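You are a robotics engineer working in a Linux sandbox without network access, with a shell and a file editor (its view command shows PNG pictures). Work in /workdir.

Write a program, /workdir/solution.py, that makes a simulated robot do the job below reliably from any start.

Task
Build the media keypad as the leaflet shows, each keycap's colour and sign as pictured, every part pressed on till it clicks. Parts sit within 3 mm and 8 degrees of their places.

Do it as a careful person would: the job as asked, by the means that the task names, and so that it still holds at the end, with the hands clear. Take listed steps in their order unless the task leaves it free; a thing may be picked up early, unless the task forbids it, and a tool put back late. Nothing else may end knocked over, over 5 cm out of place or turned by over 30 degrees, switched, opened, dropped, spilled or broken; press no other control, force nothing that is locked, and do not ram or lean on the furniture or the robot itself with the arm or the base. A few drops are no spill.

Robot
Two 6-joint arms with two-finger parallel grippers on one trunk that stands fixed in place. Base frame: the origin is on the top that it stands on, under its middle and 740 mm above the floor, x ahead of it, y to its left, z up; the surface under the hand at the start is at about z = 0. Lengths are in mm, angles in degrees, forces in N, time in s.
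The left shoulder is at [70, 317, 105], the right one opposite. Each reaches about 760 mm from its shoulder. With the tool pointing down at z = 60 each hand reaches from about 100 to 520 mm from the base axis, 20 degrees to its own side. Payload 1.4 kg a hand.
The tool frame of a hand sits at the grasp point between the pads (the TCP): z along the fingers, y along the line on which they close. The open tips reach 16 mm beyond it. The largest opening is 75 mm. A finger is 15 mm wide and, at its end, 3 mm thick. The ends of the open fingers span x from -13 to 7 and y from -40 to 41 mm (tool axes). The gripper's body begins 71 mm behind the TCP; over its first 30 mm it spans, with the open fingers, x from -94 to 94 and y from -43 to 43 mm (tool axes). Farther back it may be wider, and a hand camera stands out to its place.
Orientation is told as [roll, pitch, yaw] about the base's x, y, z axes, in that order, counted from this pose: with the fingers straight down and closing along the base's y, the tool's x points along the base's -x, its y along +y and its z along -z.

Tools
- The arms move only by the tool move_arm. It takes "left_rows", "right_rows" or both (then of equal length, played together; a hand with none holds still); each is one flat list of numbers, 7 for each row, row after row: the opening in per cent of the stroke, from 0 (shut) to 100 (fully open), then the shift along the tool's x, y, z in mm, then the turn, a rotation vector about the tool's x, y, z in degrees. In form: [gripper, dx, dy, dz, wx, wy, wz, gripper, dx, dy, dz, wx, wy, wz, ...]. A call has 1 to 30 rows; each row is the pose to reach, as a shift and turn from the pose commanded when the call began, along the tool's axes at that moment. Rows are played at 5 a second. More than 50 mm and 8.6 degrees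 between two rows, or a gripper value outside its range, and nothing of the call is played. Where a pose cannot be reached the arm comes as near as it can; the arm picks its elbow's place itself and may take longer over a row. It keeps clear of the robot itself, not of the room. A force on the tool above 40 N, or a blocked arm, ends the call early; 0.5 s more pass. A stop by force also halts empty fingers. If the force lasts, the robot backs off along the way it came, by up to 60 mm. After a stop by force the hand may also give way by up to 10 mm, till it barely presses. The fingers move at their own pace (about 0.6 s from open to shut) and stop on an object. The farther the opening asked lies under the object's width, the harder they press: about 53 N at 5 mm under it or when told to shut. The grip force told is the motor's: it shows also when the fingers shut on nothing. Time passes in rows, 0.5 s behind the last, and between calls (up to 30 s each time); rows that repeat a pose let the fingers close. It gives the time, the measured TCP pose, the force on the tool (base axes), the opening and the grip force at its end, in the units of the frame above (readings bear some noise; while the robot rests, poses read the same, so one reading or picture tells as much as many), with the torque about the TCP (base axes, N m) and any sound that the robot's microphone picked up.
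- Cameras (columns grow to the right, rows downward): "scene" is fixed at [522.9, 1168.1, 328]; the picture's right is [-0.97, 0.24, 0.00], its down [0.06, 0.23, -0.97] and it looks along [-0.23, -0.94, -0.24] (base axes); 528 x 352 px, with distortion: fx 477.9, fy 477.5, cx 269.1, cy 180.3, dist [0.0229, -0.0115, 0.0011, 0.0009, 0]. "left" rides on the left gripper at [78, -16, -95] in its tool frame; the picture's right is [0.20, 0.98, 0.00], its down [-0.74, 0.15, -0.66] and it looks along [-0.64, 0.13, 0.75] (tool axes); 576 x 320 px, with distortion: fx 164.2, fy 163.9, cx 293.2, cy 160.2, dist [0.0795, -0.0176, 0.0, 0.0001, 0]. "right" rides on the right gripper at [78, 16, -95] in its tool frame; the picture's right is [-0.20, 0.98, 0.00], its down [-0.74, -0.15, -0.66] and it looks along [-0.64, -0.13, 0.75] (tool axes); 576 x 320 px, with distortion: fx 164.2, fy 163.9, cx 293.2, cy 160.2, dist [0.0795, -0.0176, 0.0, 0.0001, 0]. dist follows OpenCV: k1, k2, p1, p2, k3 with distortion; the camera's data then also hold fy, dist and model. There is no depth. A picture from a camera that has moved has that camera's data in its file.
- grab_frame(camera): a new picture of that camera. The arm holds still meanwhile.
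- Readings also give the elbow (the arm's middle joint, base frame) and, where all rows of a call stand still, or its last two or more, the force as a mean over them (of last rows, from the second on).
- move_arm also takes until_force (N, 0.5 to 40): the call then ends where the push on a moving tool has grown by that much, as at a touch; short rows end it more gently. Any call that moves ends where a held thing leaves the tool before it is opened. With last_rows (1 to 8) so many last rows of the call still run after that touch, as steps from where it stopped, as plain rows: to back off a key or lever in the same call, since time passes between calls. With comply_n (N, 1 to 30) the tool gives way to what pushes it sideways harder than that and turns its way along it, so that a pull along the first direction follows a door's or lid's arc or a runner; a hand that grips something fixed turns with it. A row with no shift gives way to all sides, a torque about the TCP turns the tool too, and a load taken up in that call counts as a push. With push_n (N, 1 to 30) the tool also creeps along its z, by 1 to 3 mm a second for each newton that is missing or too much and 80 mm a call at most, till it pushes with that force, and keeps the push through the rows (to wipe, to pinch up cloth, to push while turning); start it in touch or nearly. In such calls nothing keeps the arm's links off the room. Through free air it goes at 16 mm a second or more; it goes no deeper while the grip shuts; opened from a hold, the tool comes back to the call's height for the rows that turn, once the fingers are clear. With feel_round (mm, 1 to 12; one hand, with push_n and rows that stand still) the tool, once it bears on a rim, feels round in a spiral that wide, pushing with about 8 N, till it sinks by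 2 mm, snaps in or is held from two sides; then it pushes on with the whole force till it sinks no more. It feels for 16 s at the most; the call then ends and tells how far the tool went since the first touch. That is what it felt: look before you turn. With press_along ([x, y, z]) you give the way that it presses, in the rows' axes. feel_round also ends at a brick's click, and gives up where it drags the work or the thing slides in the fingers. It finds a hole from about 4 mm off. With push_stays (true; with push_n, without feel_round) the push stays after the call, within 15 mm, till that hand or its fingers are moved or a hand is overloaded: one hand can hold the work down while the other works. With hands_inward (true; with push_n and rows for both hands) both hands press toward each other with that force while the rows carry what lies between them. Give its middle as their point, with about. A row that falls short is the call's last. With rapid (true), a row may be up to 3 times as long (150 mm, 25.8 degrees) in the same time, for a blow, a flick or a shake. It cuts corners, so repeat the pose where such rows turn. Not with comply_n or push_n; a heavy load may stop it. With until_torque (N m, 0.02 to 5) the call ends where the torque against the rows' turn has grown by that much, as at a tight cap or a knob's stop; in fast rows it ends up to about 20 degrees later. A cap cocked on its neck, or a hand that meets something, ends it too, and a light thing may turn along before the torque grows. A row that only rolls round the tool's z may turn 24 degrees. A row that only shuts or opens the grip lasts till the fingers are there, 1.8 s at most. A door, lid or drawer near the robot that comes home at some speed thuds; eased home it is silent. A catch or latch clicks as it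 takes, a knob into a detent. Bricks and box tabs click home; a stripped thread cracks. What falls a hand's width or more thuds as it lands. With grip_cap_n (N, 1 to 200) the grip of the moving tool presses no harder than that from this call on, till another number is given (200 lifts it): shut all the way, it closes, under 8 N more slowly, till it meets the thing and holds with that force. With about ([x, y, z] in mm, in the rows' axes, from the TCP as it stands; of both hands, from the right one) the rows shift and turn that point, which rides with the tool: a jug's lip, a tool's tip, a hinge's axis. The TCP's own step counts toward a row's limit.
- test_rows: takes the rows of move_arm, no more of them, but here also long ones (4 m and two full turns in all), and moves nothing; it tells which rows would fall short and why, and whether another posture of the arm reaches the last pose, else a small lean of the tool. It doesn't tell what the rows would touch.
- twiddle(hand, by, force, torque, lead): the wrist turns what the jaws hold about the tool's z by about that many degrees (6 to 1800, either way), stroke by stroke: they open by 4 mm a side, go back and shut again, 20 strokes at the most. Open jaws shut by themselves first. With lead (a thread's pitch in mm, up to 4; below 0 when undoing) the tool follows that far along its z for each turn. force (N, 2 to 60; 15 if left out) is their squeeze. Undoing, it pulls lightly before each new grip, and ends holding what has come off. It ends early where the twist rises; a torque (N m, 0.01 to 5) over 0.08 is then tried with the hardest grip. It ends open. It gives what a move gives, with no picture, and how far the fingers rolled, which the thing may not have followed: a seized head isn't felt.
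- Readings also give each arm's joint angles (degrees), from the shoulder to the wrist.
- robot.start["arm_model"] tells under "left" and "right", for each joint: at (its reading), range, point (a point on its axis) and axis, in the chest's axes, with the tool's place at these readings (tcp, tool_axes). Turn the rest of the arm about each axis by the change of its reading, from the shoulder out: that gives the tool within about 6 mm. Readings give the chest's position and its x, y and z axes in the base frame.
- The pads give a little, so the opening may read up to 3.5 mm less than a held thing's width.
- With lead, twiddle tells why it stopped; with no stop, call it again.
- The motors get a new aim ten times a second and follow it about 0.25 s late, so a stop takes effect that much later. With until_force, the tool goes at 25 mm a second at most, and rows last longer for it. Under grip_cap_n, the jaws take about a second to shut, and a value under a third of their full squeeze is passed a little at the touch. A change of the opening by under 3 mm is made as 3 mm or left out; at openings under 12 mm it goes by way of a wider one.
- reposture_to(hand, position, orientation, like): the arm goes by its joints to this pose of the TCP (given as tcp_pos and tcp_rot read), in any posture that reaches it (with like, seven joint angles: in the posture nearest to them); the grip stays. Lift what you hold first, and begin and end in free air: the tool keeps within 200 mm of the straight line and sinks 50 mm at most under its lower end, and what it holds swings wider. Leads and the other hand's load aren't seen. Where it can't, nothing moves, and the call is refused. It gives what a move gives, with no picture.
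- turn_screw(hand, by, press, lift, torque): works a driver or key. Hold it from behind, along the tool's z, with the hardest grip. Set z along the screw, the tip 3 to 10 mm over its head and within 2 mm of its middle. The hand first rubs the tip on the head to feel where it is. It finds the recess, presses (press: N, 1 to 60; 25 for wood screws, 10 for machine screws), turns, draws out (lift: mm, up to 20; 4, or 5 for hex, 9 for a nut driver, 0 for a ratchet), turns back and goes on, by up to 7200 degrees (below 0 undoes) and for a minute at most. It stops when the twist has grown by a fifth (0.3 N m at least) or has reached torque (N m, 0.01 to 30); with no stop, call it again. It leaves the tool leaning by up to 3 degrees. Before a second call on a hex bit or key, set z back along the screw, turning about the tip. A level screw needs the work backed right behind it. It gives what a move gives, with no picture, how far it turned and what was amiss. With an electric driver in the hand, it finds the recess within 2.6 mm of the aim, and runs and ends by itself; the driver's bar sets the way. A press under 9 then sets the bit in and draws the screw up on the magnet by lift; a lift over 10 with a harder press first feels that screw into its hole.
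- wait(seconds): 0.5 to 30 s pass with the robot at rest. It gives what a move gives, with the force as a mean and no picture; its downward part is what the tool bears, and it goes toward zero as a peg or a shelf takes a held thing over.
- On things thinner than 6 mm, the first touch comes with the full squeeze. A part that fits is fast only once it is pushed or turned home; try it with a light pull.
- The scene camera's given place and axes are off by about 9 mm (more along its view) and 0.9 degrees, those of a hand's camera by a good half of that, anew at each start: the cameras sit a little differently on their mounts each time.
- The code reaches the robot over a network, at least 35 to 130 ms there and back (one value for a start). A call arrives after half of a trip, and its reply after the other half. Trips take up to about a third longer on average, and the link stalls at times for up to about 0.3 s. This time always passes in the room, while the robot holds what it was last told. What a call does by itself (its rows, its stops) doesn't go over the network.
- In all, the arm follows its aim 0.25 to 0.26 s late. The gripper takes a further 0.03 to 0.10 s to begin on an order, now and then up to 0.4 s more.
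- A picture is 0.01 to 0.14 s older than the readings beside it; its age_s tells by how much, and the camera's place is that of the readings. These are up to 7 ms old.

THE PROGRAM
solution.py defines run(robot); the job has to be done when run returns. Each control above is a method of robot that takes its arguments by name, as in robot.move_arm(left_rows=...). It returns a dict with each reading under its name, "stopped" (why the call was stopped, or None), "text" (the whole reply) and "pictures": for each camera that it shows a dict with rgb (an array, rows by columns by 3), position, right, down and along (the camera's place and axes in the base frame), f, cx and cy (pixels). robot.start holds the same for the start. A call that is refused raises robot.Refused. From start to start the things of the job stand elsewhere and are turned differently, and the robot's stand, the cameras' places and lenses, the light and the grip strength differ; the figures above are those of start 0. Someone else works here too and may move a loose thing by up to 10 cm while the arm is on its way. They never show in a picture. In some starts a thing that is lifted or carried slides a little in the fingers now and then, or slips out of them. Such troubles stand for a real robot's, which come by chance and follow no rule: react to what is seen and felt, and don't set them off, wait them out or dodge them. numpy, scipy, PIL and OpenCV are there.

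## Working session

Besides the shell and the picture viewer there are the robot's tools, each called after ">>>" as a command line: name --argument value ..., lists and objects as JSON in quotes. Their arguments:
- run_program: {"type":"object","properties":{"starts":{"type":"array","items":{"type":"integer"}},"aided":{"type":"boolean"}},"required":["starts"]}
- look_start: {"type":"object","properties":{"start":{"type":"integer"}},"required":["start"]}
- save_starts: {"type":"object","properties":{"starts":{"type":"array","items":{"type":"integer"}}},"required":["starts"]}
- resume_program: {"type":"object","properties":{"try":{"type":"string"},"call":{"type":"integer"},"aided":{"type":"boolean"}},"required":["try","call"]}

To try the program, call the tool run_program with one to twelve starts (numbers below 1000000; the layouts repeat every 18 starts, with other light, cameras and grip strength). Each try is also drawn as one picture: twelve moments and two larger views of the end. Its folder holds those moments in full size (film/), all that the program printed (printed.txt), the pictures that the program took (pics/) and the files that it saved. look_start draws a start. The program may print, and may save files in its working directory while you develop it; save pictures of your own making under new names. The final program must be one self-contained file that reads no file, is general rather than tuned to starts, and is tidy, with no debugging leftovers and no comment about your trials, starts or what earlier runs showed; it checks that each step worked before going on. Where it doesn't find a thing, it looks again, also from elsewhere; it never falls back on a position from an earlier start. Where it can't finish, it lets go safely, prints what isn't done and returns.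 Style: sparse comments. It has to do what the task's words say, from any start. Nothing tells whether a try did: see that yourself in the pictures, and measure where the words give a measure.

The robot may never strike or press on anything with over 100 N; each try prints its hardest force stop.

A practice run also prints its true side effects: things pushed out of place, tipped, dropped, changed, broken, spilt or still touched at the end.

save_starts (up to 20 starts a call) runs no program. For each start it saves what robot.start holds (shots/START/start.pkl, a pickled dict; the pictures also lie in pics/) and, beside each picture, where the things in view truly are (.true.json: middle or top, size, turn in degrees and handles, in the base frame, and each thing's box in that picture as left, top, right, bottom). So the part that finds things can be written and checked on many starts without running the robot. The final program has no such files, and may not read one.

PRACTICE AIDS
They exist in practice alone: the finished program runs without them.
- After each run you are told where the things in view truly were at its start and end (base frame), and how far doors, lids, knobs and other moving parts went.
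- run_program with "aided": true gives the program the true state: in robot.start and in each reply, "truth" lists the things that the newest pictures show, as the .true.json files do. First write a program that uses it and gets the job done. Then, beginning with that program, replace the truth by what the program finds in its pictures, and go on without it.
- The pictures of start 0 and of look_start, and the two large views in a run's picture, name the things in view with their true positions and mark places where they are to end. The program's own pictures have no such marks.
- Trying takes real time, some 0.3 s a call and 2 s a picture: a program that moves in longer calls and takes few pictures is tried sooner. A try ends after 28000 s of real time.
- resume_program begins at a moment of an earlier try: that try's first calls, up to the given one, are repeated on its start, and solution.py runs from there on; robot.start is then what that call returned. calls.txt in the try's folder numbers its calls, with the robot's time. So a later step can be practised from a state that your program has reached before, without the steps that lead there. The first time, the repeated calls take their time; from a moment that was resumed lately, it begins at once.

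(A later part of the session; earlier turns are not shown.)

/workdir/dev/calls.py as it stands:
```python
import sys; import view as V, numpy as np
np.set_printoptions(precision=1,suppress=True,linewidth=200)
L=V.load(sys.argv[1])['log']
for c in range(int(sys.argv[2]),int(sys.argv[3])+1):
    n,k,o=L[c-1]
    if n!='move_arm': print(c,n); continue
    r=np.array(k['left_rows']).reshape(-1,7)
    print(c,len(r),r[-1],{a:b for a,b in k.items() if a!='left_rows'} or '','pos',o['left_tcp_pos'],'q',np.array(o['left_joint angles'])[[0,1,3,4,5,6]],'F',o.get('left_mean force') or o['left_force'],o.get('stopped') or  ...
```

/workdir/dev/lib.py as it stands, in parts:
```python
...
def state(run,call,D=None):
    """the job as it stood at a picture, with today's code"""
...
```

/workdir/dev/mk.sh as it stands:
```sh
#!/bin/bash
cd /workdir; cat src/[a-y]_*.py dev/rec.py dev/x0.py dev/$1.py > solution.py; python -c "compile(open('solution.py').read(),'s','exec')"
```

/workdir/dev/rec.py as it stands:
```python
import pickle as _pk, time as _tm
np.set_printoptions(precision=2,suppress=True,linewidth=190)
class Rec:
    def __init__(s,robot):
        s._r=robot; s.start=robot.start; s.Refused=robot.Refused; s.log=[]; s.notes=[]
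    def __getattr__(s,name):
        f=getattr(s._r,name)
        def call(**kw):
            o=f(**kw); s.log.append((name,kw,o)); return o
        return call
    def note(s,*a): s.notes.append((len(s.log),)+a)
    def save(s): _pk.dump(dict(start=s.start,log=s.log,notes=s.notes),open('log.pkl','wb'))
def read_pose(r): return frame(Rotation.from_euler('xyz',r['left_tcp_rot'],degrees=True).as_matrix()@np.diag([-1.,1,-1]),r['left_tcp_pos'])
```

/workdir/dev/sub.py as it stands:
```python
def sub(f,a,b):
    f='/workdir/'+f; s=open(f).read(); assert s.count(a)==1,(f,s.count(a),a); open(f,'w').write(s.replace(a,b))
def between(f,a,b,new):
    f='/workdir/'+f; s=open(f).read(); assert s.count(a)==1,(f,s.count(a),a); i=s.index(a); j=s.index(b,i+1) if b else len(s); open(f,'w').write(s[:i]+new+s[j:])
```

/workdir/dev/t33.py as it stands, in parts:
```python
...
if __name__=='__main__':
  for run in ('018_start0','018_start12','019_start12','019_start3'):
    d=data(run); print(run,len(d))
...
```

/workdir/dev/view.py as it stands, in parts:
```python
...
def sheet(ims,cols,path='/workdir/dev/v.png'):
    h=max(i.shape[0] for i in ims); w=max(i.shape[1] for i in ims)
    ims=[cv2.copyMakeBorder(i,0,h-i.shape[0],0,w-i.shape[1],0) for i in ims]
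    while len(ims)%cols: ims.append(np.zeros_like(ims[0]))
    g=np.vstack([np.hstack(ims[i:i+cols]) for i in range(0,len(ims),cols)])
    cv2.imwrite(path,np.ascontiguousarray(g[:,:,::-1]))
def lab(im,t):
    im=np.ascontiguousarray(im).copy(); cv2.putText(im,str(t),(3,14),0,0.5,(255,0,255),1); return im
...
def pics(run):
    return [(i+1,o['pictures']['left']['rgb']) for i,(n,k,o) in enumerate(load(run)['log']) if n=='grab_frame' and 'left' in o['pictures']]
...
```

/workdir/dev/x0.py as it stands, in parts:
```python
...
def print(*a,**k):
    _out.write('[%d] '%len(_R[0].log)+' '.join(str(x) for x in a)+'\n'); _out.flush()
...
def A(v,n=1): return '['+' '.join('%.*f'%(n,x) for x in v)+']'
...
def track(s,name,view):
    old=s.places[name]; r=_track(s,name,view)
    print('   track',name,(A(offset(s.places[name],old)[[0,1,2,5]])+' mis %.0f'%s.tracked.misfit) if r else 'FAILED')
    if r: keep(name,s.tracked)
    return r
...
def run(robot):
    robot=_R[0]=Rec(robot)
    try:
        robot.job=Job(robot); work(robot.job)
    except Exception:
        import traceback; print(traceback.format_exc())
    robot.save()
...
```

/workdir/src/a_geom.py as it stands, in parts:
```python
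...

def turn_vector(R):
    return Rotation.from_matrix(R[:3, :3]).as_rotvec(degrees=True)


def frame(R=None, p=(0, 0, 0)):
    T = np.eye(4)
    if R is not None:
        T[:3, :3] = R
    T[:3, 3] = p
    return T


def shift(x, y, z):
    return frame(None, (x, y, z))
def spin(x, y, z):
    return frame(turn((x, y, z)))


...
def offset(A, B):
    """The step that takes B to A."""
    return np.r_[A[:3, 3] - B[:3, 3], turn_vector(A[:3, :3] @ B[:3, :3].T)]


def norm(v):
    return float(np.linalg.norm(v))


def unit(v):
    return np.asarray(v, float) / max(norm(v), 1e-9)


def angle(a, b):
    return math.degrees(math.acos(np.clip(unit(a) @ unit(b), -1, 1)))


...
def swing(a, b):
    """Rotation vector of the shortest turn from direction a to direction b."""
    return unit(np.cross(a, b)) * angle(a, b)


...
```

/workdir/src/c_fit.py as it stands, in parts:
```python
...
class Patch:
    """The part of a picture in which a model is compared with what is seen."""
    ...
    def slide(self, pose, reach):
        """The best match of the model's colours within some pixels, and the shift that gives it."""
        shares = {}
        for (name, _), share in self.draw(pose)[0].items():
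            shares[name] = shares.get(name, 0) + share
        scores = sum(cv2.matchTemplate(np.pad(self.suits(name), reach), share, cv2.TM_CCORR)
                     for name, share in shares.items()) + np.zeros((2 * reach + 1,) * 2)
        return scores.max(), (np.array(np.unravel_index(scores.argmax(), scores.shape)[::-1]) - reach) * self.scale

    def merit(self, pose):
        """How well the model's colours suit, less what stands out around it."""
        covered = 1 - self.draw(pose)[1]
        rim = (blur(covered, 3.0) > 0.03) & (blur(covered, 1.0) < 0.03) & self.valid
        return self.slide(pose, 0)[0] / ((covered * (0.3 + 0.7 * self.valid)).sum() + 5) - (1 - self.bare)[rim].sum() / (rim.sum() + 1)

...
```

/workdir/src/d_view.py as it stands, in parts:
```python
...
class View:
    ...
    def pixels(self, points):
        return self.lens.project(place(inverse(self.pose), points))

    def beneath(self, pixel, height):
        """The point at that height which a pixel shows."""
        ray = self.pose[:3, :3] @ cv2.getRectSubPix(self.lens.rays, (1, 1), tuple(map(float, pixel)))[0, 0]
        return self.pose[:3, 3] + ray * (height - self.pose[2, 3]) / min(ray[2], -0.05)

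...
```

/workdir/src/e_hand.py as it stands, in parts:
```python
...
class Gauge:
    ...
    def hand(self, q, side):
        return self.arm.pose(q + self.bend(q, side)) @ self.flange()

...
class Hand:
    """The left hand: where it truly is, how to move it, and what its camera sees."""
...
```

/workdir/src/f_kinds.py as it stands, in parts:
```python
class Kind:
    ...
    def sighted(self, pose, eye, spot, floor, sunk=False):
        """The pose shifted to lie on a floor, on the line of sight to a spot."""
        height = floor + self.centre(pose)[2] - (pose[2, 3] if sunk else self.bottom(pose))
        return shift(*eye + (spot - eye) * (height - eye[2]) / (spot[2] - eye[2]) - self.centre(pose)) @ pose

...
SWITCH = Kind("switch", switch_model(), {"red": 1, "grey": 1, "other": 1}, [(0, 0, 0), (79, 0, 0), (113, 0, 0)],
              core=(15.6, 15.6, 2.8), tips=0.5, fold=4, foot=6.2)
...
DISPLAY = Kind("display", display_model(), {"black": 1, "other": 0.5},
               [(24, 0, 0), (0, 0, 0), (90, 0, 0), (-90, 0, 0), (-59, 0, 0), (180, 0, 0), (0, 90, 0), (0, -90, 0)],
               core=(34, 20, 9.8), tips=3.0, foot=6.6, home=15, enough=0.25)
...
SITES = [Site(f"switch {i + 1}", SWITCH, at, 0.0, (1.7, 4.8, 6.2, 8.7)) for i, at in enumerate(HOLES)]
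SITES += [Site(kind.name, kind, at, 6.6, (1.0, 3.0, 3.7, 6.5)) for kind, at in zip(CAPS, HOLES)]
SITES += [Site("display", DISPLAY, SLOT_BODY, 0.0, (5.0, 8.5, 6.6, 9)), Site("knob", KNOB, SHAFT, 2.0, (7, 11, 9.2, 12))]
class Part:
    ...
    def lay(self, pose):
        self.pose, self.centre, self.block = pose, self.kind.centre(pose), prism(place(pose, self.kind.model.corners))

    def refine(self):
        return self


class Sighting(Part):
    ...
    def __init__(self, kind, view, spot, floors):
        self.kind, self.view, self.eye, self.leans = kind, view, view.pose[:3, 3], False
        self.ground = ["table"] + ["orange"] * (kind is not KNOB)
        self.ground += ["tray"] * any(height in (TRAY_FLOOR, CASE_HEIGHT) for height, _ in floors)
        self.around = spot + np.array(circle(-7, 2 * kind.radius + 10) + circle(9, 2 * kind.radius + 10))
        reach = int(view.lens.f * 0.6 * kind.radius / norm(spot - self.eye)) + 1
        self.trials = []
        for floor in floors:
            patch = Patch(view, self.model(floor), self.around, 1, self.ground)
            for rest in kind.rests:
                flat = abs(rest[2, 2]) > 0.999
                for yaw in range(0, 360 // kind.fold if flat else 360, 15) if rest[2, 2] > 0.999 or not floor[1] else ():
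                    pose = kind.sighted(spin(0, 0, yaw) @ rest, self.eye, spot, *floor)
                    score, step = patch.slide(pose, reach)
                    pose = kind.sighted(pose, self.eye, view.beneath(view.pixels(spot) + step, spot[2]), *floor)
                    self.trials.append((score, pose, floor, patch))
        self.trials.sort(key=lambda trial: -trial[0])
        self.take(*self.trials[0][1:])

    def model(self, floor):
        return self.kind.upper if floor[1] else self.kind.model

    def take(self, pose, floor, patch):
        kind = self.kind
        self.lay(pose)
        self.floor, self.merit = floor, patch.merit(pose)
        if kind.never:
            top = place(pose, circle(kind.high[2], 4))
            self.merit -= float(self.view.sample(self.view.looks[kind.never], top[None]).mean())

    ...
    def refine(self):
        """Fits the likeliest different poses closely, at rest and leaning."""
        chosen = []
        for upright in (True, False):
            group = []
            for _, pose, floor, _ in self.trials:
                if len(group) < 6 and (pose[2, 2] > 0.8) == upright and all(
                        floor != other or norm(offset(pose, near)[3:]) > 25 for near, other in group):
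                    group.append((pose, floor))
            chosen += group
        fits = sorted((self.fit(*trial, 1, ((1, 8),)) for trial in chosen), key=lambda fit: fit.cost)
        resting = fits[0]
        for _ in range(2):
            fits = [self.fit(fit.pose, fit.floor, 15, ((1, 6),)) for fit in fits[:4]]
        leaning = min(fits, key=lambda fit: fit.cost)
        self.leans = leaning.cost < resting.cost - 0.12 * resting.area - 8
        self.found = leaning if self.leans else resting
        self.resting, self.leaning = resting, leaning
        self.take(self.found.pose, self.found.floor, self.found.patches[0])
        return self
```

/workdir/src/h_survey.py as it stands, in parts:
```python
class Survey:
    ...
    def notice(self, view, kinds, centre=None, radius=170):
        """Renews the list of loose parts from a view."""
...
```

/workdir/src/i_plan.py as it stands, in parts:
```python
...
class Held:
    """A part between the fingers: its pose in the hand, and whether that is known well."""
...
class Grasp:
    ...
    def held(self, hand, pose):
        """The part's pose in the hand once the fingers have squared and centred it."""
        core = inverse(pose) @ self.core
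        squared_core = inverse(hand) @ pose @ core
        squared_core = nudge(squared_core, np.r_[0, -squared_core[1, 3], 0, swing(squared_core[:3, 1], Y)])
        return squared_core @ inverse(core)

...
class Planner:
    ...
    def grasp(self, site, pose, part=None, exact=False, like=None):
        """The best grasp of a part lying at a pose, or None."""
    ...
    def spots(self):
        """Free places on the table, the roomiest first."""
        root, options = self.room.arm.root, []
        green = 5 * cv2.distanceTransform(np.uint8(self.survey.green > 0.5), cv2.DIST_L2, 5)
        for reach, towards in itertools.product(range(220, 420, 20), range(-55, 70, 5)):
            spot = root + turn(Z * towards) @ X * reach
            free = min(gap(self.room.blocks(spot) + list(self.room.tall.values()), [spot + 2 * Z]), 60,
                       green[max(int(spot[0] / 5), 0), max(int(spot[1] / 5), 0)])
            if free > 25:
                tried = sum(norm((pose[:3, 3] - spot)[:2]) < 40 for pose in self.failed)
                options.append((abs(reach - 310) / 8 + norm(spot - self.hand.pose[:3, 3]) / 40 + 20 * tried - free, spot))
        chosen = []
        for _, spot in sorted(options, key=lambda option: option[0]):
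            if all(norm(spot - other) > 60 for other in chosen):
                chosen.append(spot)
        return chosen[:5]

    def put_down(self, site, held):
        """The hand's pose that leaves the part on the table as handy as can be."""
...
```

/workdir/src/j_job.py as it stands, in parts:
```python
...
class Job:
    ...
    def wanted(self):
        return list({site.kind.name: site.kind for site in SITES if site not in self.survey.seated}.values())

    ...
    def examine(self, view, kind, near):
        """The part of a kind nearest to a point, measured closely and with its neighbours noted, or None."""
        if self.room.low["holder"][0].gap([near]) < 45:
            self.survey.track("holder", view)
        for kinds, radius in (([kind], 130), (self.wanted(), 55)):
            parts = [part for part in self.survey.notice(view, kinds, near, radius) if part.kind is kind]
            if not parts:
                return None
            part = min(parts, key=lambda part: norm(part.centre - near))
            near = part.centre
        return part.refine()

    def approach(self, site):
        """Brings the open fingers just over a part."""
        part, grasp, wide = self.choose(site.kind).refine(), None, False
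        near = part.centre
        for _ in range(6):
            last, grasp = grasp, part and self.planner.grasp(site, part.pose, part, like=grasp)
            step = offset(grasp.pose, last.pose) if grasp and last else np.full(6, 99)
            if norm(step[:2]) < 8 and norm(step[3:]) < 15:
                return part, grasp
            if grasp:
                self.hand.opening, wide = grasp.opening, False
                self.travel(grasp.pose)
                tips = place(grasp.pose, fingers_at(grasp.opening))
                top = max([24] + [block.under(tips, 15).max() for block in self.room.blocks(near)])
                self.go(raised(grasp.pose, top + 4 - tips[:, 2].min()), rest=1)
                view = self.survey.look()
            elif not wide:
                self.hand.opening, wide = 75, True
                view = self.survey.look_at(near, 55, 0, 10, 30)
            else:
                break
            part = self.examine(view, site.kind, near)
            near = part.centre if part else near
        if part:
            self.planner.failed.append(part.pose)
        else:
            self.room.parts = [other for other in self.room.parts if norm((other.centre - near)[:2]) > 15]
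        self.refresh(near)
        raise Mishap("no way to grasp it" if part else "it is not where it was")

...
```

```bash
cd /workdir/dev; python - <<'E'
from sub import *
sub('src/f_kinds.py','(1.0, 3.0, 3.7, 6.5)','(1.0, 3.0, 3.7, 11.5)')
E
grep -h "^\[.*==" ../runs/019_start12/out.txt ../runs/019_start3/out.txt; cat > t34.py <<'E'
from lib import *
import cProfile,pstats
def go():
    J,v=state('019_start12',111)
    t=time.process_time(); p=J.examine(v,SWITCH,np.array([566,409,8.])); print('examine',time.process_time()-t)
    t=time.process_time(); g=J.planner.grasp(SITES[1],p.pose,p); print('grasp',time.process_time()-t,g.cost)
    J.survey.green[:]=1; J.hand.width=14.6
    t=time.process_time(); J.planner.put_down(SITES[1],Held(SWITCH,g.held(g.pose,p.pose))); print('put',time.process_time()-t)
    t=time.process_time(); J.survey.track('case',state('019_start12',85)[1]); print('track',time.process_time()-t)
cProfile.run('go()','/tmp/p'); pstats.Stats('/tmp/p').sort_stats('cumtime').print_stats(32)
E
python t34.py | cut -c1-130 | grep -v '^$'
```

```text
[23] == switch 1 t 41 cpu 27
[63] == switch 2 t 135 cpu 36
[309] == blue keycap t 664 cpu 221
[17] == switch 1 t 37 cpu 43
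[55] == switch 2 t 141 cpu 54
examine 12.330892832
grasp 4.168714456 8.758119179958209
put 3.5403603770000025
track 1.2075663839999997
Thu Dec 24 09:48:46 2026    /tmp/p
         9801403 function calls (9799547 primitive calls) in 21.877 seconds
   Ordered by: cumulative time
   List reduced from 483 to 32 due to restriction <32>
   ncalls  tottime  percall  cumtime  percall filename:lineno(function)
        1    0.000    0.000   21.880   21.880 {built-in method builtins.exec}
        1    0.015    0.015   21.880   21.880 <string>:1(<module>)
        1    0.011    0.011   21.865   21.865 /workdir/dev/t34.py:3(go)
        1    0.000    0.000   12.333   12.333 <string>:67(examine)
        2    0.003    0.001   10.674    5.337 <string>:158(notice)
       22    0.046    0.002   10.495    0.477 <string>:82(__init__)
     2951    0.172    0.000    9.899    0.003 <string>:142(slide)
       15    0.004    0.000    7.242    0.483 <string>:109(grasp)
     4033    0.048    0.000    6.062    0.002 {built-in method builtins.sum}
    11493    0.047    0.000    5.971    0.001 <string>:147(<genexpr>)
     8542    5.390    0.001    5.390    0.001 {matchTemplate}
      536    0.013    0.000    5.168    0.010 <string>:83(weigh)
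     1333    0.007    0.000    4.835    0.004 <string>:100(joints)
     1337    0.164    0.000    4.500    0.003 <string>:36(solve)
     3170    1.714    0.001    4.374    0.001 <string>:71(draw)
      997    0.001    0.000    4.273    0.004 {built-in method builtins.all}
      786    0.003    0.000    4.268    0.005 <string>:73(reaches)
     1861    0.003    0.000    4.264    0.002 <string>:74(<genexpr>)
        1    0.004    0.004    3.540    3.540 <string>:140(put_down)
    11375    0.077    0.000    2.159    0.000 <string>:31(rates)
     4159    0.040    0.000    2.062    0.000 <string>:64(candidates)
       21    0.009    0.000    1.986    0.095 <string>:195(__init__)
      196    0.239    0.001    1.874    0.010 <string>:157(equations)
    15332    0.883    0.000    1.867    0.000 <string>:18(chain)
        2    0.000    0.000    1.478    0.739 <string>:117(track)
      196    0.087    0.000    1.477    0.008 <string>:108(compare)
        4    0.001    0.000    1.434    0.358 <string>:95(fit)
    11603    0.067    0.000    1.355    0.000 <string>:57(offset)
        2    0.000    0.000    1.346    0.673 /workdir/dev/lib.py:115(state)
     4144    0.076    0.000    1.333    0.000 <string>:21(__init__)<string>:126: RuntimeWarning: overflow encountered in multiply
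```

```bash
cd /workdir/dev; python - <<'E'
from sub import *
import re
sub('src/a_geom.py','''    return Rotation.from_matrix(R[:3, :3]).as_rotvec(degrees=True)
''','''    return np.degrees(Rotation.from_matrix(R[:3, :3]).as_rotvec())
''') if 0 else None
between('src/a_geom.py','def turn_vector','def frame','''def turn_vector(R):
    sine = np.array([R[2, 1] - R[1, 2], R[0, 2] - R[2, 0], R[1, 0] - R[0, 1]]) / 2
    cosine = (R[0, 0] + R[1, 1] + R[2, 2] - 1) / 2
    if cosine < -0.99:
        return Rotation.from_matrix(R[:3, :3]).as_rotvec(degrees=True)
    return unit(sine) * math.degrees(math.atan2(norm(sine), cosine))


def cross(a, b):
    return a[..., [1, 2, 0]] * b[..., [2, 0, 1]] - a[..., [2, 0, 1]] * b[..., [1, 2, 0]]


''')
sub('src/a_geom.py','return float(np.linalg.norm(v))','return math.hypot(*v)')
sub('src/a_geom.py','return np.r_[A[:3, 3] - B[:3, 3], turn_vector(A[:3, :3] @ B[:3, :3].T)]','return np.concatenate([A[:3, 3] - B[:3, 3], turn_vector(A[:3, :3] @ B[:3, :3].T)])')
sub('src/a_geom.py','math.acos(np.clip(unit(a) @ unit(b), -1, 1))','math.acos(min(max(unit(a) @ unit(b), -1), 1))')
import glob
for f in glob.glob('/workdir/src/*.py'):
    s=open(f).read(); open(f,'w').write(s.replace('np.cross(','cross('))
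between('src/f_kinds.py','''        reach = int(view.lens.f''','    def model(self','''        self.spot, self.patches = spot, {floor: Patch(view, self.model(floor), self.around, 1, self.ground) for floor in floors}
        self.trials = self.tried(kind.rests[:1], 15)
        if self.merit < 0.55:
            self.trials = self.tried(kind.rests[1:], 30, self.trials)

    def tried(self, rests, step, trials=()):
        """Slides the part over the picture in each way of lying, and takes the best."""
        kind, view, spot, trials = self.kind, self.view, self.spot, list(trials)
        reach = int(view.lens.f * 0.6 * kind.radius / norm(spot - self.eye)) + 1
        for (floor, patch), rest in itertools.product(self.patches.items(), rests):
            span = 360 // kind.fold if abs(rest[2, 2]) > 0.999 else 360
            for yaw in range(0, span, step) if rest[2, 2] > 0.999 or not floor[1] else ():
                pose = kind.sighted(spin(0, 0, yaw) @ rest, self.eye, spot, *floor)
                score, slid = patch.slide(pose, reach)
                pose = kind.sighted(pose, self.eye, view.beneath(view.pixels(spot) + slid, spot[2]), *floor)
                trials.append((score, pose, floor))
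        trials.sort(key=lambda trial: -trial[0])
        if trials:
            self.take(*trials[0][1:])
        return trials

''')
sub('src/f_kinds.py','''    def take(self, pose, floor, patch):
        kind = self.kind
        self.lay(pose)
        self.floor, self.merit = floor, patch.merit(pose)''','''    def take(self, pose, floor):
        kind = self.kind
        self.lay(pose)
        self.floor, self.merit = floor, self.patches[floor].merit(pose)''')
sub('src/f_kinds.py','''        self.kind, self.view, self.eye, self.leans = kind, view, view.pose[:3, 3], False''','''        self.kind, self.view, self.eye, self.leans, self.merit = kind, view, view.pose[:3, 3], False, 0''')
sub('src/f_kinds.py','''        chosen = []
        for upright''','''        trials, chosen = self.tried(self.kind.rests, 15), []
        for upright''')
sub('src/f_kinds.py','for _, pose, floor, _ in self.trials:','for _, pose, floor in trials:')
sub('src/f_kinds.py','''        self.resting, self.leaning = resting, leaning
        self.take(self.found.pose, self.found.floor, self.found.patches[0])''','''        self.take(self.found.pose, self.found.floor)''')
sub('src/f_kinds.py','''        self.trials = self.tried(kind.rests[:1], 15)
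        if self.merit < 0.55:
            self.trials = self.tried(kind.rests[1:], 30, self.trials)''','''        trials = self.tried(kind.rests[:1], 15)
        if self.merit < max(0.5, kind.enough):
            self.tried(kind.rests[1:], 30, trials)''')
sub('src/f_kinds.py','[(24, 0, 0), (0, 0, 0), (90','[(0, 0, 0), (24, 0, 0), (90')
between('src/c_fit.py','''        scores = sum(cv2.matchTemplate''','''        return scores.max()''','''        scores = np.zeros((2 * reach + 1,) * 2)
        for name, share in shares.items():
            x, y, w, h = cv2.boundingRect(np.uint8(share > 0.01))
            if w:
                suits = cv2.copyMakeBorder(self.suits(name), *[reach] * 4, cv2.BORDER_CONSTANT)
                scores += cv2.matchTemplate(suits[y:y + h + 2 * reach, x:x + w + 2 * reach], share[y:y + h, x:x + w], cv2.TM_CCORR)
''')
between('src/j_job.py','''        for kinds, radius in (([kind], 130)''','    def approach','''        centre = near
        for kinds, radius in ((self.wanted(), 55), ([kind], 130), (self.wanted(), 55)):
            parts = [part for part in self.survey.notice(view, kinds, centre, radius) if part.kind is kind]
            part = min(parts, key=lambda part: norm(part.centre - near), default=None)
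            if part and radius < 100 and norm(part.centre - centre) < 30:
                return part.refine()
            centre = part.centre if part and radius > 100 else centre
        return None

''')
sub('src/h_survey.py','''green = 5 * cv2''','') if 0 else None
sub('src/i_plan.py','''green = 5 * cv2.distanceTransform(np.uint8(self.survey.green > 0.5), cv2.DIST_L2, 5)''','''green = 5 * cv2.distanceTransform(np.pad(np.uint8(self.survey.green > 0.5), (0, 1)), cv2.DIST_L2, 5)''')
E
python t34.py | cut -c1-130 | grep -v '^$' | head -30
```

```text
examine 5.4523269690000005
grasp 3.376133802999999 8.75808644211648
put 2.1778552920000003
track 0.9033241380000003
Thu Dec 24 09:49:23 2026    /tmp/p
         4021589 function calls (4020393 primitive calls) in 12.364 seconds
   Ordered by: cumulative time
   List reduced from 467 to 32 due to restriction <32>
   ncalls  tottime  percall  cumtime  percall filename:lineno(function)
        1    0.000    0.000   12.367   12.367 {built-in method builtins.exec}
        1    0.008    0.008   12.367   12.367 <string>:1(<module>)
        1    0.007    0.007   12.359   12.359 /workdir/dev/t34.py:3(go)
        1    0.000    0.000    5.453    5.453 <string>:67(examine)
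       15    0.005    0.000    5.193    0.346 <string>:109(grasp)
        1    0.002    0.002    3.917    3.917 <string>:158(notice)
       45    0.032    0.001    3.914    0.087 <string>:92(tried)
       23    0.001    0.000    3.770    0.164 <string>:82(__init__)
     1983    0.195    0.000    3.478    0.002 <string>:142(slide)
      536    0.012    0.000    3.350    0.006 <string>:83(weigh)
     1333    0.007    0.000    3.035    0.002 <string>:100(joints)
     2225    1.229    0.001    2.798    0.001 <string>:71(draw)
     1337    0.158    0.000    2.777    0.002 <string>:36(solve)
      786    0.003    0.000    2.738    0.003 <string>:73(reaches)
      982    0.001    0.000    2.737    0.003 {built-in method builtins.all}
     1861    0.003    0.000    2.734    0.001 <string>:74(<genexpr>)
        1    0.003    0.003    2.177    2.177 <string>:140(put_down)
    15347    0.884    0.000    1.866    0.000 <string>:18(chain)
     4159    0.063    0.000    1.829    0.000 <string>:64(candidates)
    11391    0.064    0.000    1.690    0.000 <string>:31(rates)
       21    0.008    0.000    1.529    0.073 <string>:199(__init__)
```

```bash
cd /workdir; cat > dev/f2.py <<'E'
def work(job):
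    SITES[:]=[SITES[i] for i in (0,1,6,7,12,13)]; job.work()
E
cat >> dev/x0.py <<'E'
_send2=Hand.send
def send(s,aims,**k):
    if len(_R[0].log)>LIMIT: raise KeyboardInterrupt
    return _send2(s,aims,**k)
Hand.send=send; LIMIT=800
E
sed -i 's/except Exception:$/except BaseException:/' dev/x0.py; echo "LIMIT=300" >> dev/f2.py; dev/mk.sh f2
```

```text
(no output)
```

>>> run_program --starts '[12,3,8]' --aided true

```text
start 12: the program ran to its end; ended at 469 s after 301 calls; force stops 0; side effects: kp display is still touched; picture: runs/020_start12/film.png
truly, at the start (base frame, mm): keypad case middle [390.0, 297.0, 14.0], turned -43.0 degrees; key switch middle [606.0, 482.0, 8.0], turned 6.0 degrees; key switch middle [568.0, 407.0, 8.0], turned -165.0 degrees; key switch middle [513.0, 398.0, 8.0], turned 64.0 degrees; key switch middle [402.0, 468.0, 8.0], turned -146.0 degrees; key switch middle [375.0, 443.0, 8.0], turned -155.0 degrees; key switch middle [516.0, 579.0, 8.0], turned 154.0 degrees; blue keycap middle [156.0, 198.0, 9.0], turned -133.0 degrees; green keycap middle [224.0, 201.0, 9.0], turned -133.0 degrees; red keycap middle [189.0, 233.0, 9.0], turned -133.0 degrees; white keycap middle [192.0, 165.0, 9.0], turned -133.0 degrees; display module middle [449.0, 500.0, 11.0], turned -11.0 degrees; keypad leaflet middle [455.0, 65.0, 133.0], turned -127.0 degrees; switch holder middle [495.0, 467.0, 6.0], turned -135.0 degrees; keycap tray middle [158.0, 164.0, 5.0], turned -133.0 degrees
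truly, at the end (base frame, mm): keypad case middle [390.0, 297.0, 14.0], turned -43.0 degrees; key switch middle [606.0, 482.0, 8.0], turned 6.0 degrees; key switch middle [568.0, 407.0, 8.0], turned -165.0 degrees; key switch middle [513.0, 398.0, 8.0], turned 64.0 degrees; key switch middle [386.0, 326.0, 19.0], turned 47.0 degrees; key switch middle [372.0, 339.0, 19.0], turned 48.0 degrees; key switch middle [516.0, 579.0, 8.0], turned 154.0 degrees; blue keycap middle [372.0, 339.0, 28.0], turned -44.0 degrees; green keycap middle [386.0, 326.0, 28.0], turned -43.0 degrees; purple keycap middle [124.0, 163.0, 9.0], turned -133.0 degrees; yellow keycap middle [159.0, 130.0, 9.0], turned -133.0 degrees; red keycap middle [189.0, 233.0, 9.0], turned -133.0 degrees; white keycap middle [192.0, 166.0, 9.0], turned -133.0 degrees; display module middle [432.0, 286.0, 19.0], turned -45.0 degrees; copper knob middle [108.0, 110.0, 12.0], turned -133.0 degrees; switch holder middle [495.0, 467.0, 6.0], turned -135.0 degrees

start 3: the program ran to its end; ended at 206 s after 96 calls; force stops 0; side effects: kp case is still touched; picture: runs/020_start3/film.png
truly, at the start (base frame, mm): keypad case middle [367.0, 286.0, 14.0], turned 161.0 degrees; key switch middle [589.0, 421.0, 8.0], turned 160.0 degrees; key switch middle [645.0, 431.0, 8.0], turned 26.0 degrees; key switch middle [604.0, 486.0, 8.0], turned 38.0 degrees; key switch middle [411.0, 482.0, 8.0], turned 132.0 degrees; key switch middle [458.0, 525.0, 8.0], turned 112.0 degrees; key switch middle [462.0, 468.0, 14.0], turned -135.0 degrees; blue keycap middle [126.0, 191.0, 9.0], turned -130.0 degrees; green keycap middle [193.0, 198.0, 9.0], turned -130.0 degrees; purple keycap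 middle [95.0, 154.0, 9.0], turned -130.0 degrees; yellow keycap middle [132.0, 124.0, 9.0], turned -130.0 degrees; red keycap middle [156.0, 228.0, 9.0], turned -130.0 degrees; white keycap middle [163.0, 161.0, 9.0], turned -130.0 degrees; display module middle [533.0, 529.0, 14.0], turned 32.0 degrees; copper knob middle [82.0, 100.0, 12.0], turned -130.0 degrees; switch holder middle [495.0, 467.0, 6.0], turned -135.0 degrees
truly, at the end (base frame, mm): keypad case middle [520.0, 482.0, 14.0], turned 85.0 degrees; key switch middle [589.0, 421.0, 8.0], turned 160.0 degrees; key switch middle [645.0, 431.0, 8.0], turned 26.0 degrees; key switch middle [604.0, 486.0, 8.0], turned 38.0 degrees; key switch middle [498.0, 442.0, 20.0], turned -95.0 degrees; key switch middle [441.0, 594.0, 8.0], turned 120.0 degrees; blue keycap middle [126.0, 191.0, 9.0], turned -130.0 degrees; green keycap middle [193.0, 198.0, 9.0], turned -130.0 degrees; purple keycap middle [95.0, 154.0, 9.0], turned -130.0 degrees; yellow keycap middle [132.0, 124.0, 9.0], turned -130.0 degrees; red keycap middle [156.0, 228.0, 9.0], turned -130.0 degrees; white keycap middle [163.0, 161.0, 9.0], turned -130.0 degrees; copper knob middle [82.0, 100.0, 12.0], turned -130.0 degrees; switch holder middle [629.0, 634.0, 6.0], turned -132.0 degrees; yellow polishing cloth middle [766.0, 380.0, 18.0], its own corners [[804.0, 313.0, 1.0], [874.0, 362.0, 7.0], [690.0, 423.0, 1.0], [671.0, 297.0, 1.0]], 29% lying open; keypad leaflet middle [514.0, 93.0, 133.0], turned -136.0 degrees

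start 8: the program ran to its end; ended at 419 s after 302 calls; force stops 0; side effects: none; picture: runs/020_start8/film.png
truly, at the start (base frame, mm): keypad case middle [388.0, 270.0, 14.0], turned 147.0 degrees; key switch middle [595.0, 526.0, 8.0], turned -141.0 degrees; key switch middle [613.0, 434.0, 8.0], turned 72.0 degrees; key switch middle [522.0, 399.0, 8.0], turned -20.0 degrees; key switch middle [549.0, 568.0, 9.0], turned -45.0 degrees; key switch middle [496.0, 502.0, 14.0], turned -135.0 degrees; key switch middle [470.0, 537.0, 8.0], turned -70.0 degrees; blue keycap middle [168.0, 172.0, 9.0], turned -138.0 degrees; green keycap middle [236.0, 168.0, 9.0], turned -138.0 degrees; purple keycap middle [132.0, 140.0, 9.0], turned -138.0 degrees; yellow keycap middle [164.0, 104.0, 9.0], turned -138.0 degrees; red keycap middle [204.0, 204.0, 9.0], turned -138.0 degrees; white keycap middle [200.0, 136.0, 9.0], turned -138.0 degrees; display module middle [487.0, 359.0, 6.0], turned 72.0 degrees; copper knob middle [111.0, 89.0, 12.0], turned -138.0 degrees; keypad leaflet middle [484.0, 58.0, 133.0], turned -140.0 degrees
truly, at the end (base frame, mm): keypad case middle [419.0, 292.0, 14.0], turned 171.0 degrees; key switch middle [595.0, 526.0, 8.0], turned -141.0 degrees; key switch middle [613.0, 434.0, 8.0], turned 72.0 degrees; key switch middle [522.0, 399.0, 8.0], turned -20.0 degrees; key switch middle [551.0, 569.0, 8.0], turned -46.0 degrees; key switch middle [332.0, 397.0, 8.0], turned 108.0 degrees; key switch middle [457.0, 267.0, 20.0], turned -99.0 degrees; blue keycap middle [168.0, 172.0, 9.0], turned -138.0 degrees; green keycap middle [236.0, 168.0, 9.0], turned -138.0 degrees; purple keycap middle [132.0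, 140.0, 9.0], turned -138.0 degrees; yellow keycap middle [164.0, 104.0, 9.0], turned -138.0 degrees; red keycap middle [204.0, 204.0, 9.0], turned -138.0 degrees; white keycap middle [200.0, 136.0, 9.0], turned -138.0 degrees; display module middle [487.0, 359.0, 6.0], turned 72.0 degrees; copper knob middle [111.0, 89.0, 12.0], turned -138.0 degrees; switch holder middle [495.0, 467.0, 6.0], turned -135.0 degrees
```

```bash
cd /workdir; cut -c1-200 runs/020_start3/out.txt | sed -n '11,$p' | head -60
```

```text
[17] survey {'case': '[359 296 162]', 'holder': '[485 478 -134]', 'leaflet': '[486 131 -135]', 'tray': '[123 163 51]'} [('kno', '[74 105]', 0.9), ('pur', '[87 161]', 0.9), ('yel', '[125 131]', 0.8), (
[17] == switch 1 t 38 cpu 30
[21]    track holder [0.1 0.6 0.0 0.2] mis 7
[21]   examine [400.5 491.9 8.2] y42 t1 m0.80 fl(0, False) lean0 moved 0.3 key sw[411 482 8] y132 t0;
[21]   grasp c0.6 p0 sk1 o25 cov23 drop 6.0 r390
[26]   feel 2.8 F4
[30]    hold step [-0.9 0.4 0.0] [0.0 0.1 0.0] at [0.3 -0.1 16.2] mis 15 w 14.5 sure True
[33]    track case [-0.5 -0.4 -0.6 0.1] mis 6
[35]    track case [-0.6 0.2 -0.4 0.0] mis 5
[35]    hold step [0.1 0.4 -0.0] [0.2 0.2 -0.2] at [0.4 0.4 16.2] mis 19 w 14.5 sure True
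[42]      settled part [-0.7 -0.0 9.0] t0 F-1
[43]      sink part [0.9 0.1 1.8] t2 F3
[44]      sink part [0.7 0.1 1.6] t2 F5
[45]      push 20 part [0.4 -0.1 -0.0] t2 F14
[46]      push 30 part [1.4 0.2 -2.0] t1 F24
[49]      eased part [0.6 0.1 1.6] t2 F3
[58]      unsettled tip [1.2 0.5 -10.6] F17
[58]   feel -10.3 F17
[59]      push 20 tip [1.2 0.6 -10.9] F19
[60]      push 30 tip [1.7 0.6 -12.2] F25
[63]      eased tip [1.1 0.5 -9.4] F4
[63] switch 1: it did not go home; trying again
[68]   examine [415.6 316.8 31.3] y73 t9 m0.26 fl(16.8, False) lean1 moved 58.8 key sw[401 254 20] y-19 t0;
[72]   examine [403.5 257.3 18.7] y64 t1 m0.36 fl(16.8, True) lean0 moved 62.0 
[76]   examine None key sw[394 238 20] y-27 t0;
[79]   examine None 
[79] switch 1: it is not where it was; trying again
[84]    track holder FAILED
[84]   examine [575.2 437.6 8.1] y71 t0 m0.53 fl(0, False) lean0 moved 129.7 
[88]    track holder FAILED
[88]   examine [581.8 434.9 8.0] y72 t0 m0.72 fl(0, False) lean0 moved 7.1 key sw[589 421 8] y160 t0;
[88]   grasp c10.4 p-7 sk9 o25 cov27 drop 2.5 r535
[95] Traceback (most recent call last):
  File "solution.py", line 1902, in run
    robot.job=Job(robot); work(robot.job)
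                          ~~~~^^^^^^^^^^^
  File "solution.py", line 1919, in work
    SITES[:]=[SITES[i] for i in (0,1,6,7,12,13)]; job.work()
                                                  ~~~~~~~~^^
  File "solution.py", line 1815, in work
    self.mount(site)
    ~~~~~~~~~~^^^^^^
  File "solution.py", line 1897, in mount
    def mount(s,site): print('==',site.name,'t %.0f cpu %d'%(s.hand.reply.get('time',0),_tm.process_time()-_t0)); _mount(s,site)
                                                                                                                  ~~~~~~^^^^^^^^
  File "solution.py", line 1792, in mount
    self.take(site)
    ~~~~~~~~~^^^^^^
  File "solution.py", line 1644, in take
    self.lower(goal[2, 3] - grasp.drop - 1)
    ~~~~~~~~~~^^^^^^^^^^^^^^^^^^^^^^^^^^^^^
  File "solution.py", line 1551, in lower
    self.go(raised(self.hand.pose, height - self.hand.pose[2, 3]), stride=stride, rest=2)
    ~~~~~~~^^^^^^^^^^^^^^^^^^^^^^^^^^^^^^^^^^^^^^^^^^^^^^^^^^^^^^^^^^^^^^^^^^^^^^^^^^^^^^
  File "solution.py", line 1543, in go
    self.check(self.hand.go([pose], **options))
               ~~~~~~~~~~~~^^^^^^^^^^^^^^^^^^^
  File "solution.py", line 768, in go
    return self.send(aims + aims[-1:] * rest, **options)
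           ~~~~~~~~~^^^^^^^^^^^^^^^^^^^^^^^^^^^^^^^^^^^^
```

View /workdir/runs/020_start3/film.png

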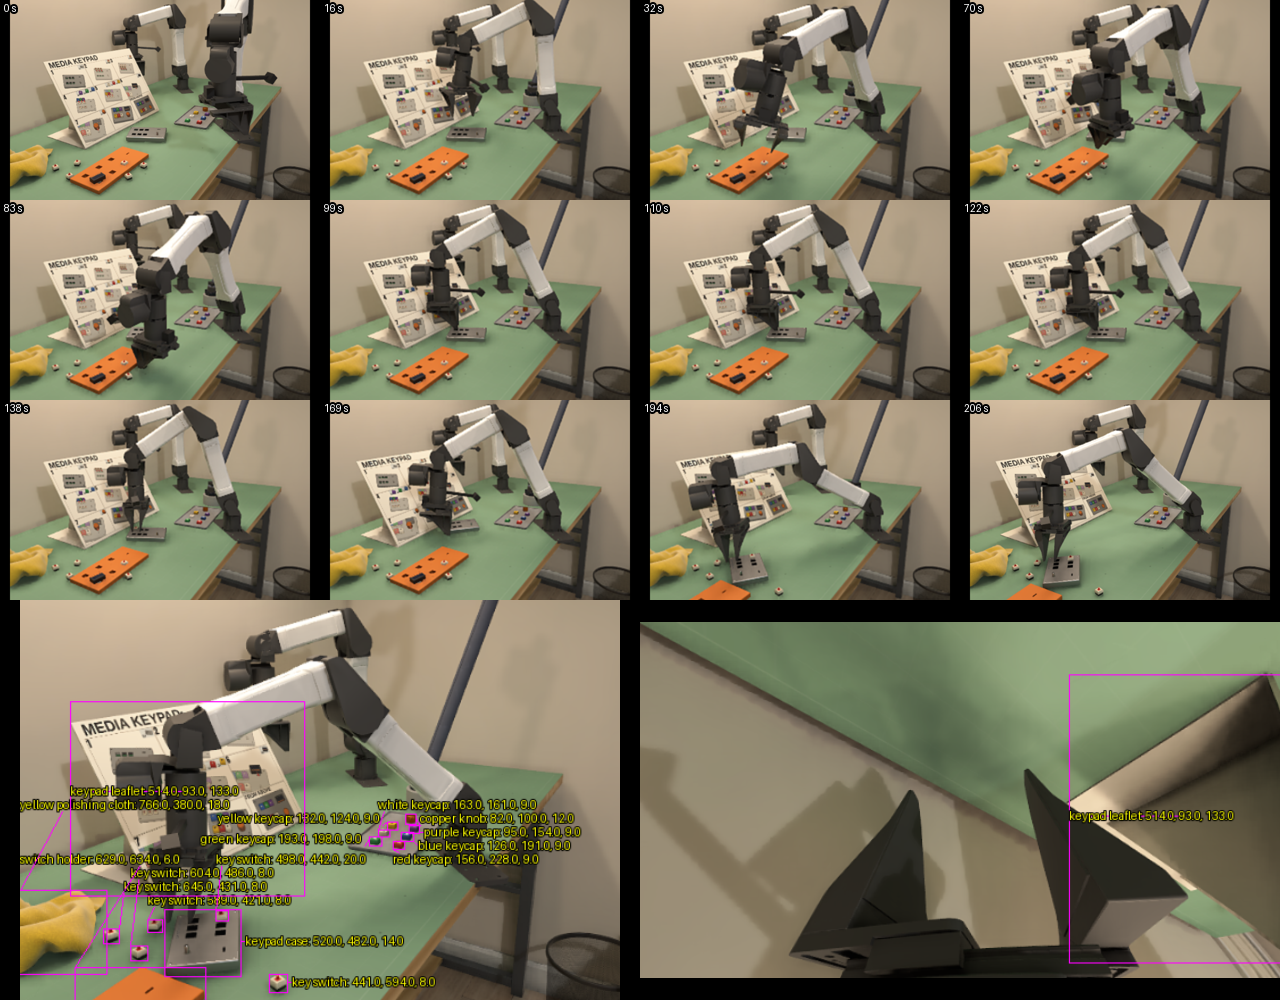

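```bash
cd /workdir/dev; python calls.py 020_start3 42 72 | cut -c1-190; python - <<'E'
import view as V
P=dict(V.pics('020_start3')); V.sheet([V.lab(P[c][::-1,::-1],c) for c in (35,68,72,76)],2)
E
```

```text
42 1 [ 0.  -1.6  0.7 -1.1 -0.  -0.4  0.4]  pos [399.8, 253.4, 39.7] q [ 7.3 25.7 92.3 60.2 87.6 -5.5] F [-3.4, -0.3, -0.7]  
43 6 [ 0.   5.8 -0.4 15.1  0.3  2.8 -0.3]  pos [398.7, 254.1, 32.3] q [ 7.3 27.3 91.8 60.6 87.7 -5.5] F [-1.96, -0.11, 3.11]  
44 3 [ 0.   0.6  0.   2.5  0.   0.4 -0. ]  pos [398.9, 254.0, 32.1] q [ 7.3 27.3 91.8 60.5 87.7 -5.5] F [-1.34, 0.18, 4.54]  
45 7 [0. 0. 0. 0. 0. 0. 0.] {'push_n': 20} pos [399.2, 253.5, 30.5] q [ 7.4 27.2 92.4 59.8 87.7 -5.5] F [1.03, -0.2, 14.45]  
46 7 [0. 0. 0. 0. 0. 0. 0.] {'push_n': 30} pos [398.0, 253.1, 28.5] q [ 7.5 26.8 93.4 58.9 87.7 -5.5] F [0.81, 0.0, 24.37]  
47 4 [  0.   -0.6  -1.  -24.3  -0.   -0.    0. ]  pos [398.7, 253.2, 30.7] q [ 7.5 26.6 93.  59.2 87.7 -5.5] F [-1.28, -0.03, 13.81]  
48 4 [  0.   -0.4  -0.5 -13.8  -0.   -0.    0. ]  pos [399.1, 252.9, 31.6] q [ 7.5 27.4 91.8 60.4 87.7 -5.5] F [-1.87, 0.33, 7.04]  
49 4 [ 0.  -0.2 -0.3 -7.  -0.  -0.   0. ]  pos [398.9, 253.1, 32.1] q [ 7.5 27.4 91.7 60.6 87.7 -5.5] F [-1.57, -0.17, 3.37]  
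50 3 [28.7  0.   0.   0.   0.   0.   0. ]  pos [398.6, 252.8, 32.0] q [ 7.4 27.5 91.7 60.7 87.5 -5.5] F [-1.87, 0.13, 2.77]  
51 5 [28.7 -2.5  1.2 22.3  0.   0.4 -0. ]  pos [398.9, 252.0, 30.4] q [ 7.6 27.6 91.8 60.4 87.7 -5.4] F [-2.22, -0.06, 13.52]  
52 3 [0. 0. 0. 0. 0. 0. 0.]  pos [399.0, 252.7, 30.2] q [ 7.6 27.8 91.5 60.6 87.8 -5.4] F [-2.04, 0.43, 13.84]  
53 1 [ 0.  -2.6  1.1  2.3  0.1 -1.6 -0.2]  pos [399.7, 253.6, 30.5] q [ 7.4 27.4 92.1 60.  87.8 -5.4] F [0.5, 0.1, 17.6]  
54 1 [0. 0. 0. 0. 0. 0. 0.]  pos [399.7, 253.6, 30.5] q [ 7.4 27.4 92.1 60.  87.8 -5.4] F [0.5, -0.77, 16.9]  
55 1 [0. 0. 0. 0. 0. 0. 0.]  pos [399.7, 253.6, 30.5] q [ 7.4 27.4 92.1 60.  87.8 -5.4] F [0.68, -0.2, 16.76]  
56 1 [0. 0. 0. 0. 0. 0. 0.]  pos [399.7, 253.6, 30.5] q [ 7.4 27.4 92.1 60.  87.8 -5.4] F [0.23, -0.02, 16.99]  
57 1 [0. 0. 0. 0. 0. 0. 0.]  pos [399.7, 253.6, 30.5] q [ 7.4 27.4 92.1 60.  87.8 -5.4] F [0.6, -0.62, 16.58]  
58 1 [0. 0. 0. 0. 0. 0. 0.]  pos [399.7, 253.6, 30.5] q [ 7.4 27.4 92.1 60.  87.8 -5.4] F [0.65, -0.4, 16.56]  
59 7 [0. 0. 0. 0. 0. 0. 0.] {'push_n': 20} pos [399.6, 253.3, 30.2] q [ 7.4 27.4 92.2 59.9 87.8 -5.4] F [0.56, -0.48, 19.26]  
60 7 [0. 0. 0. 0. 0. 0. 0.] {'push_n': 30} pos [399.1, 253.3, 28.9] q [ 7.4 26.9 93.1 59.  87.8 -5.4] F [-0.4, 0.07, 25.4]  
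61 4 [  0.   -0.7  -1.  -25.4  -0.   -0.    0. ]  pos [399.4, 253.1, 30.7] q [ 7.5 27.1 92.5 59.6 87.7 -5.4] F [-3.03, 0.69, 12.77]  
62 4 [  0.   -0.3  -0.5 -12.8  -0.   -0.    0. ]  pos [399.5, 253.4, 31.3] q [ 7.4 27.4 91.9 60.3 87.7 -5.4] F [-2.88, 0.52, 6.97]  
63 4 [ 0.  -0.2 -0.3 -7.  -0.  -0.   0. ]  pos [399.7, 253.4, 31.7] q [ 7.4 27.7 91.3 60.8 87.7 -5.4] F [-3.27, 0.34, 3.71]  
64 3 [ 0.  -2.5  0.5  6.2  0.   0.5 -0. ]  pos [399.9, 253.3, 31.3] q [ 7.4 28.6 90.3 61.8 87.8 -5.3] F [-4.5, 0.6, 6.2]  
65 3 [32.8 -0.2  0.  -0.   0.1  0.8 -0. ]  pos [399.8, 251.6, 31.6] q [ 7.5 28.9 89.8 62.4 87.3 -5.3] F [-2.3, -0.5, 6.8]  
66 15 [32.8  5.6  0.5  4.  -1.8 -1.  91.3]  pos [397.6, 272.2, 30.9] q [ 13.3  17.3 106.8  55.6  92.3 -88.3] F [-3.2, 3.1, 9.8]  
67 2 [32.8 -1.3  2.4 16.  -0.4 -0.6  0. ]  pos [397.8, 271.9, 29.8] q [ 13.4  17.2 107.3  55.   92.5 -88.3] F [-4.9, 3.2, 19.3]  
68 grab_frame
69 3 [ 33.1  15.6  -2.2 -20.1   1.3   4.7  -1.8]  pos [398.4, 274.8, 31.1] q [ 13.7  17.9 106.4  56.   94.  -87.9] F [-5.0, -0.1, 7.9]  
70 3 [33.1 45.5 11.2  2.1 -8.7 -4.8  0.9]  pos [419.4, 295.0, 33.4] q [  4.5  13.9 109.9  48.7  83.  -98.5] F [-3.7, -3.1, 7.5]  
71 3 [33.1  2.3  2.   2.1 -0.3  0.7  0. ]  pos [420.5, 295.0, 32.5] q [  4.5  13.8 110.3  47.9  83.1 -98.2] F [-3.5, -4.2, 15.3]  
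72 grab_frame
```

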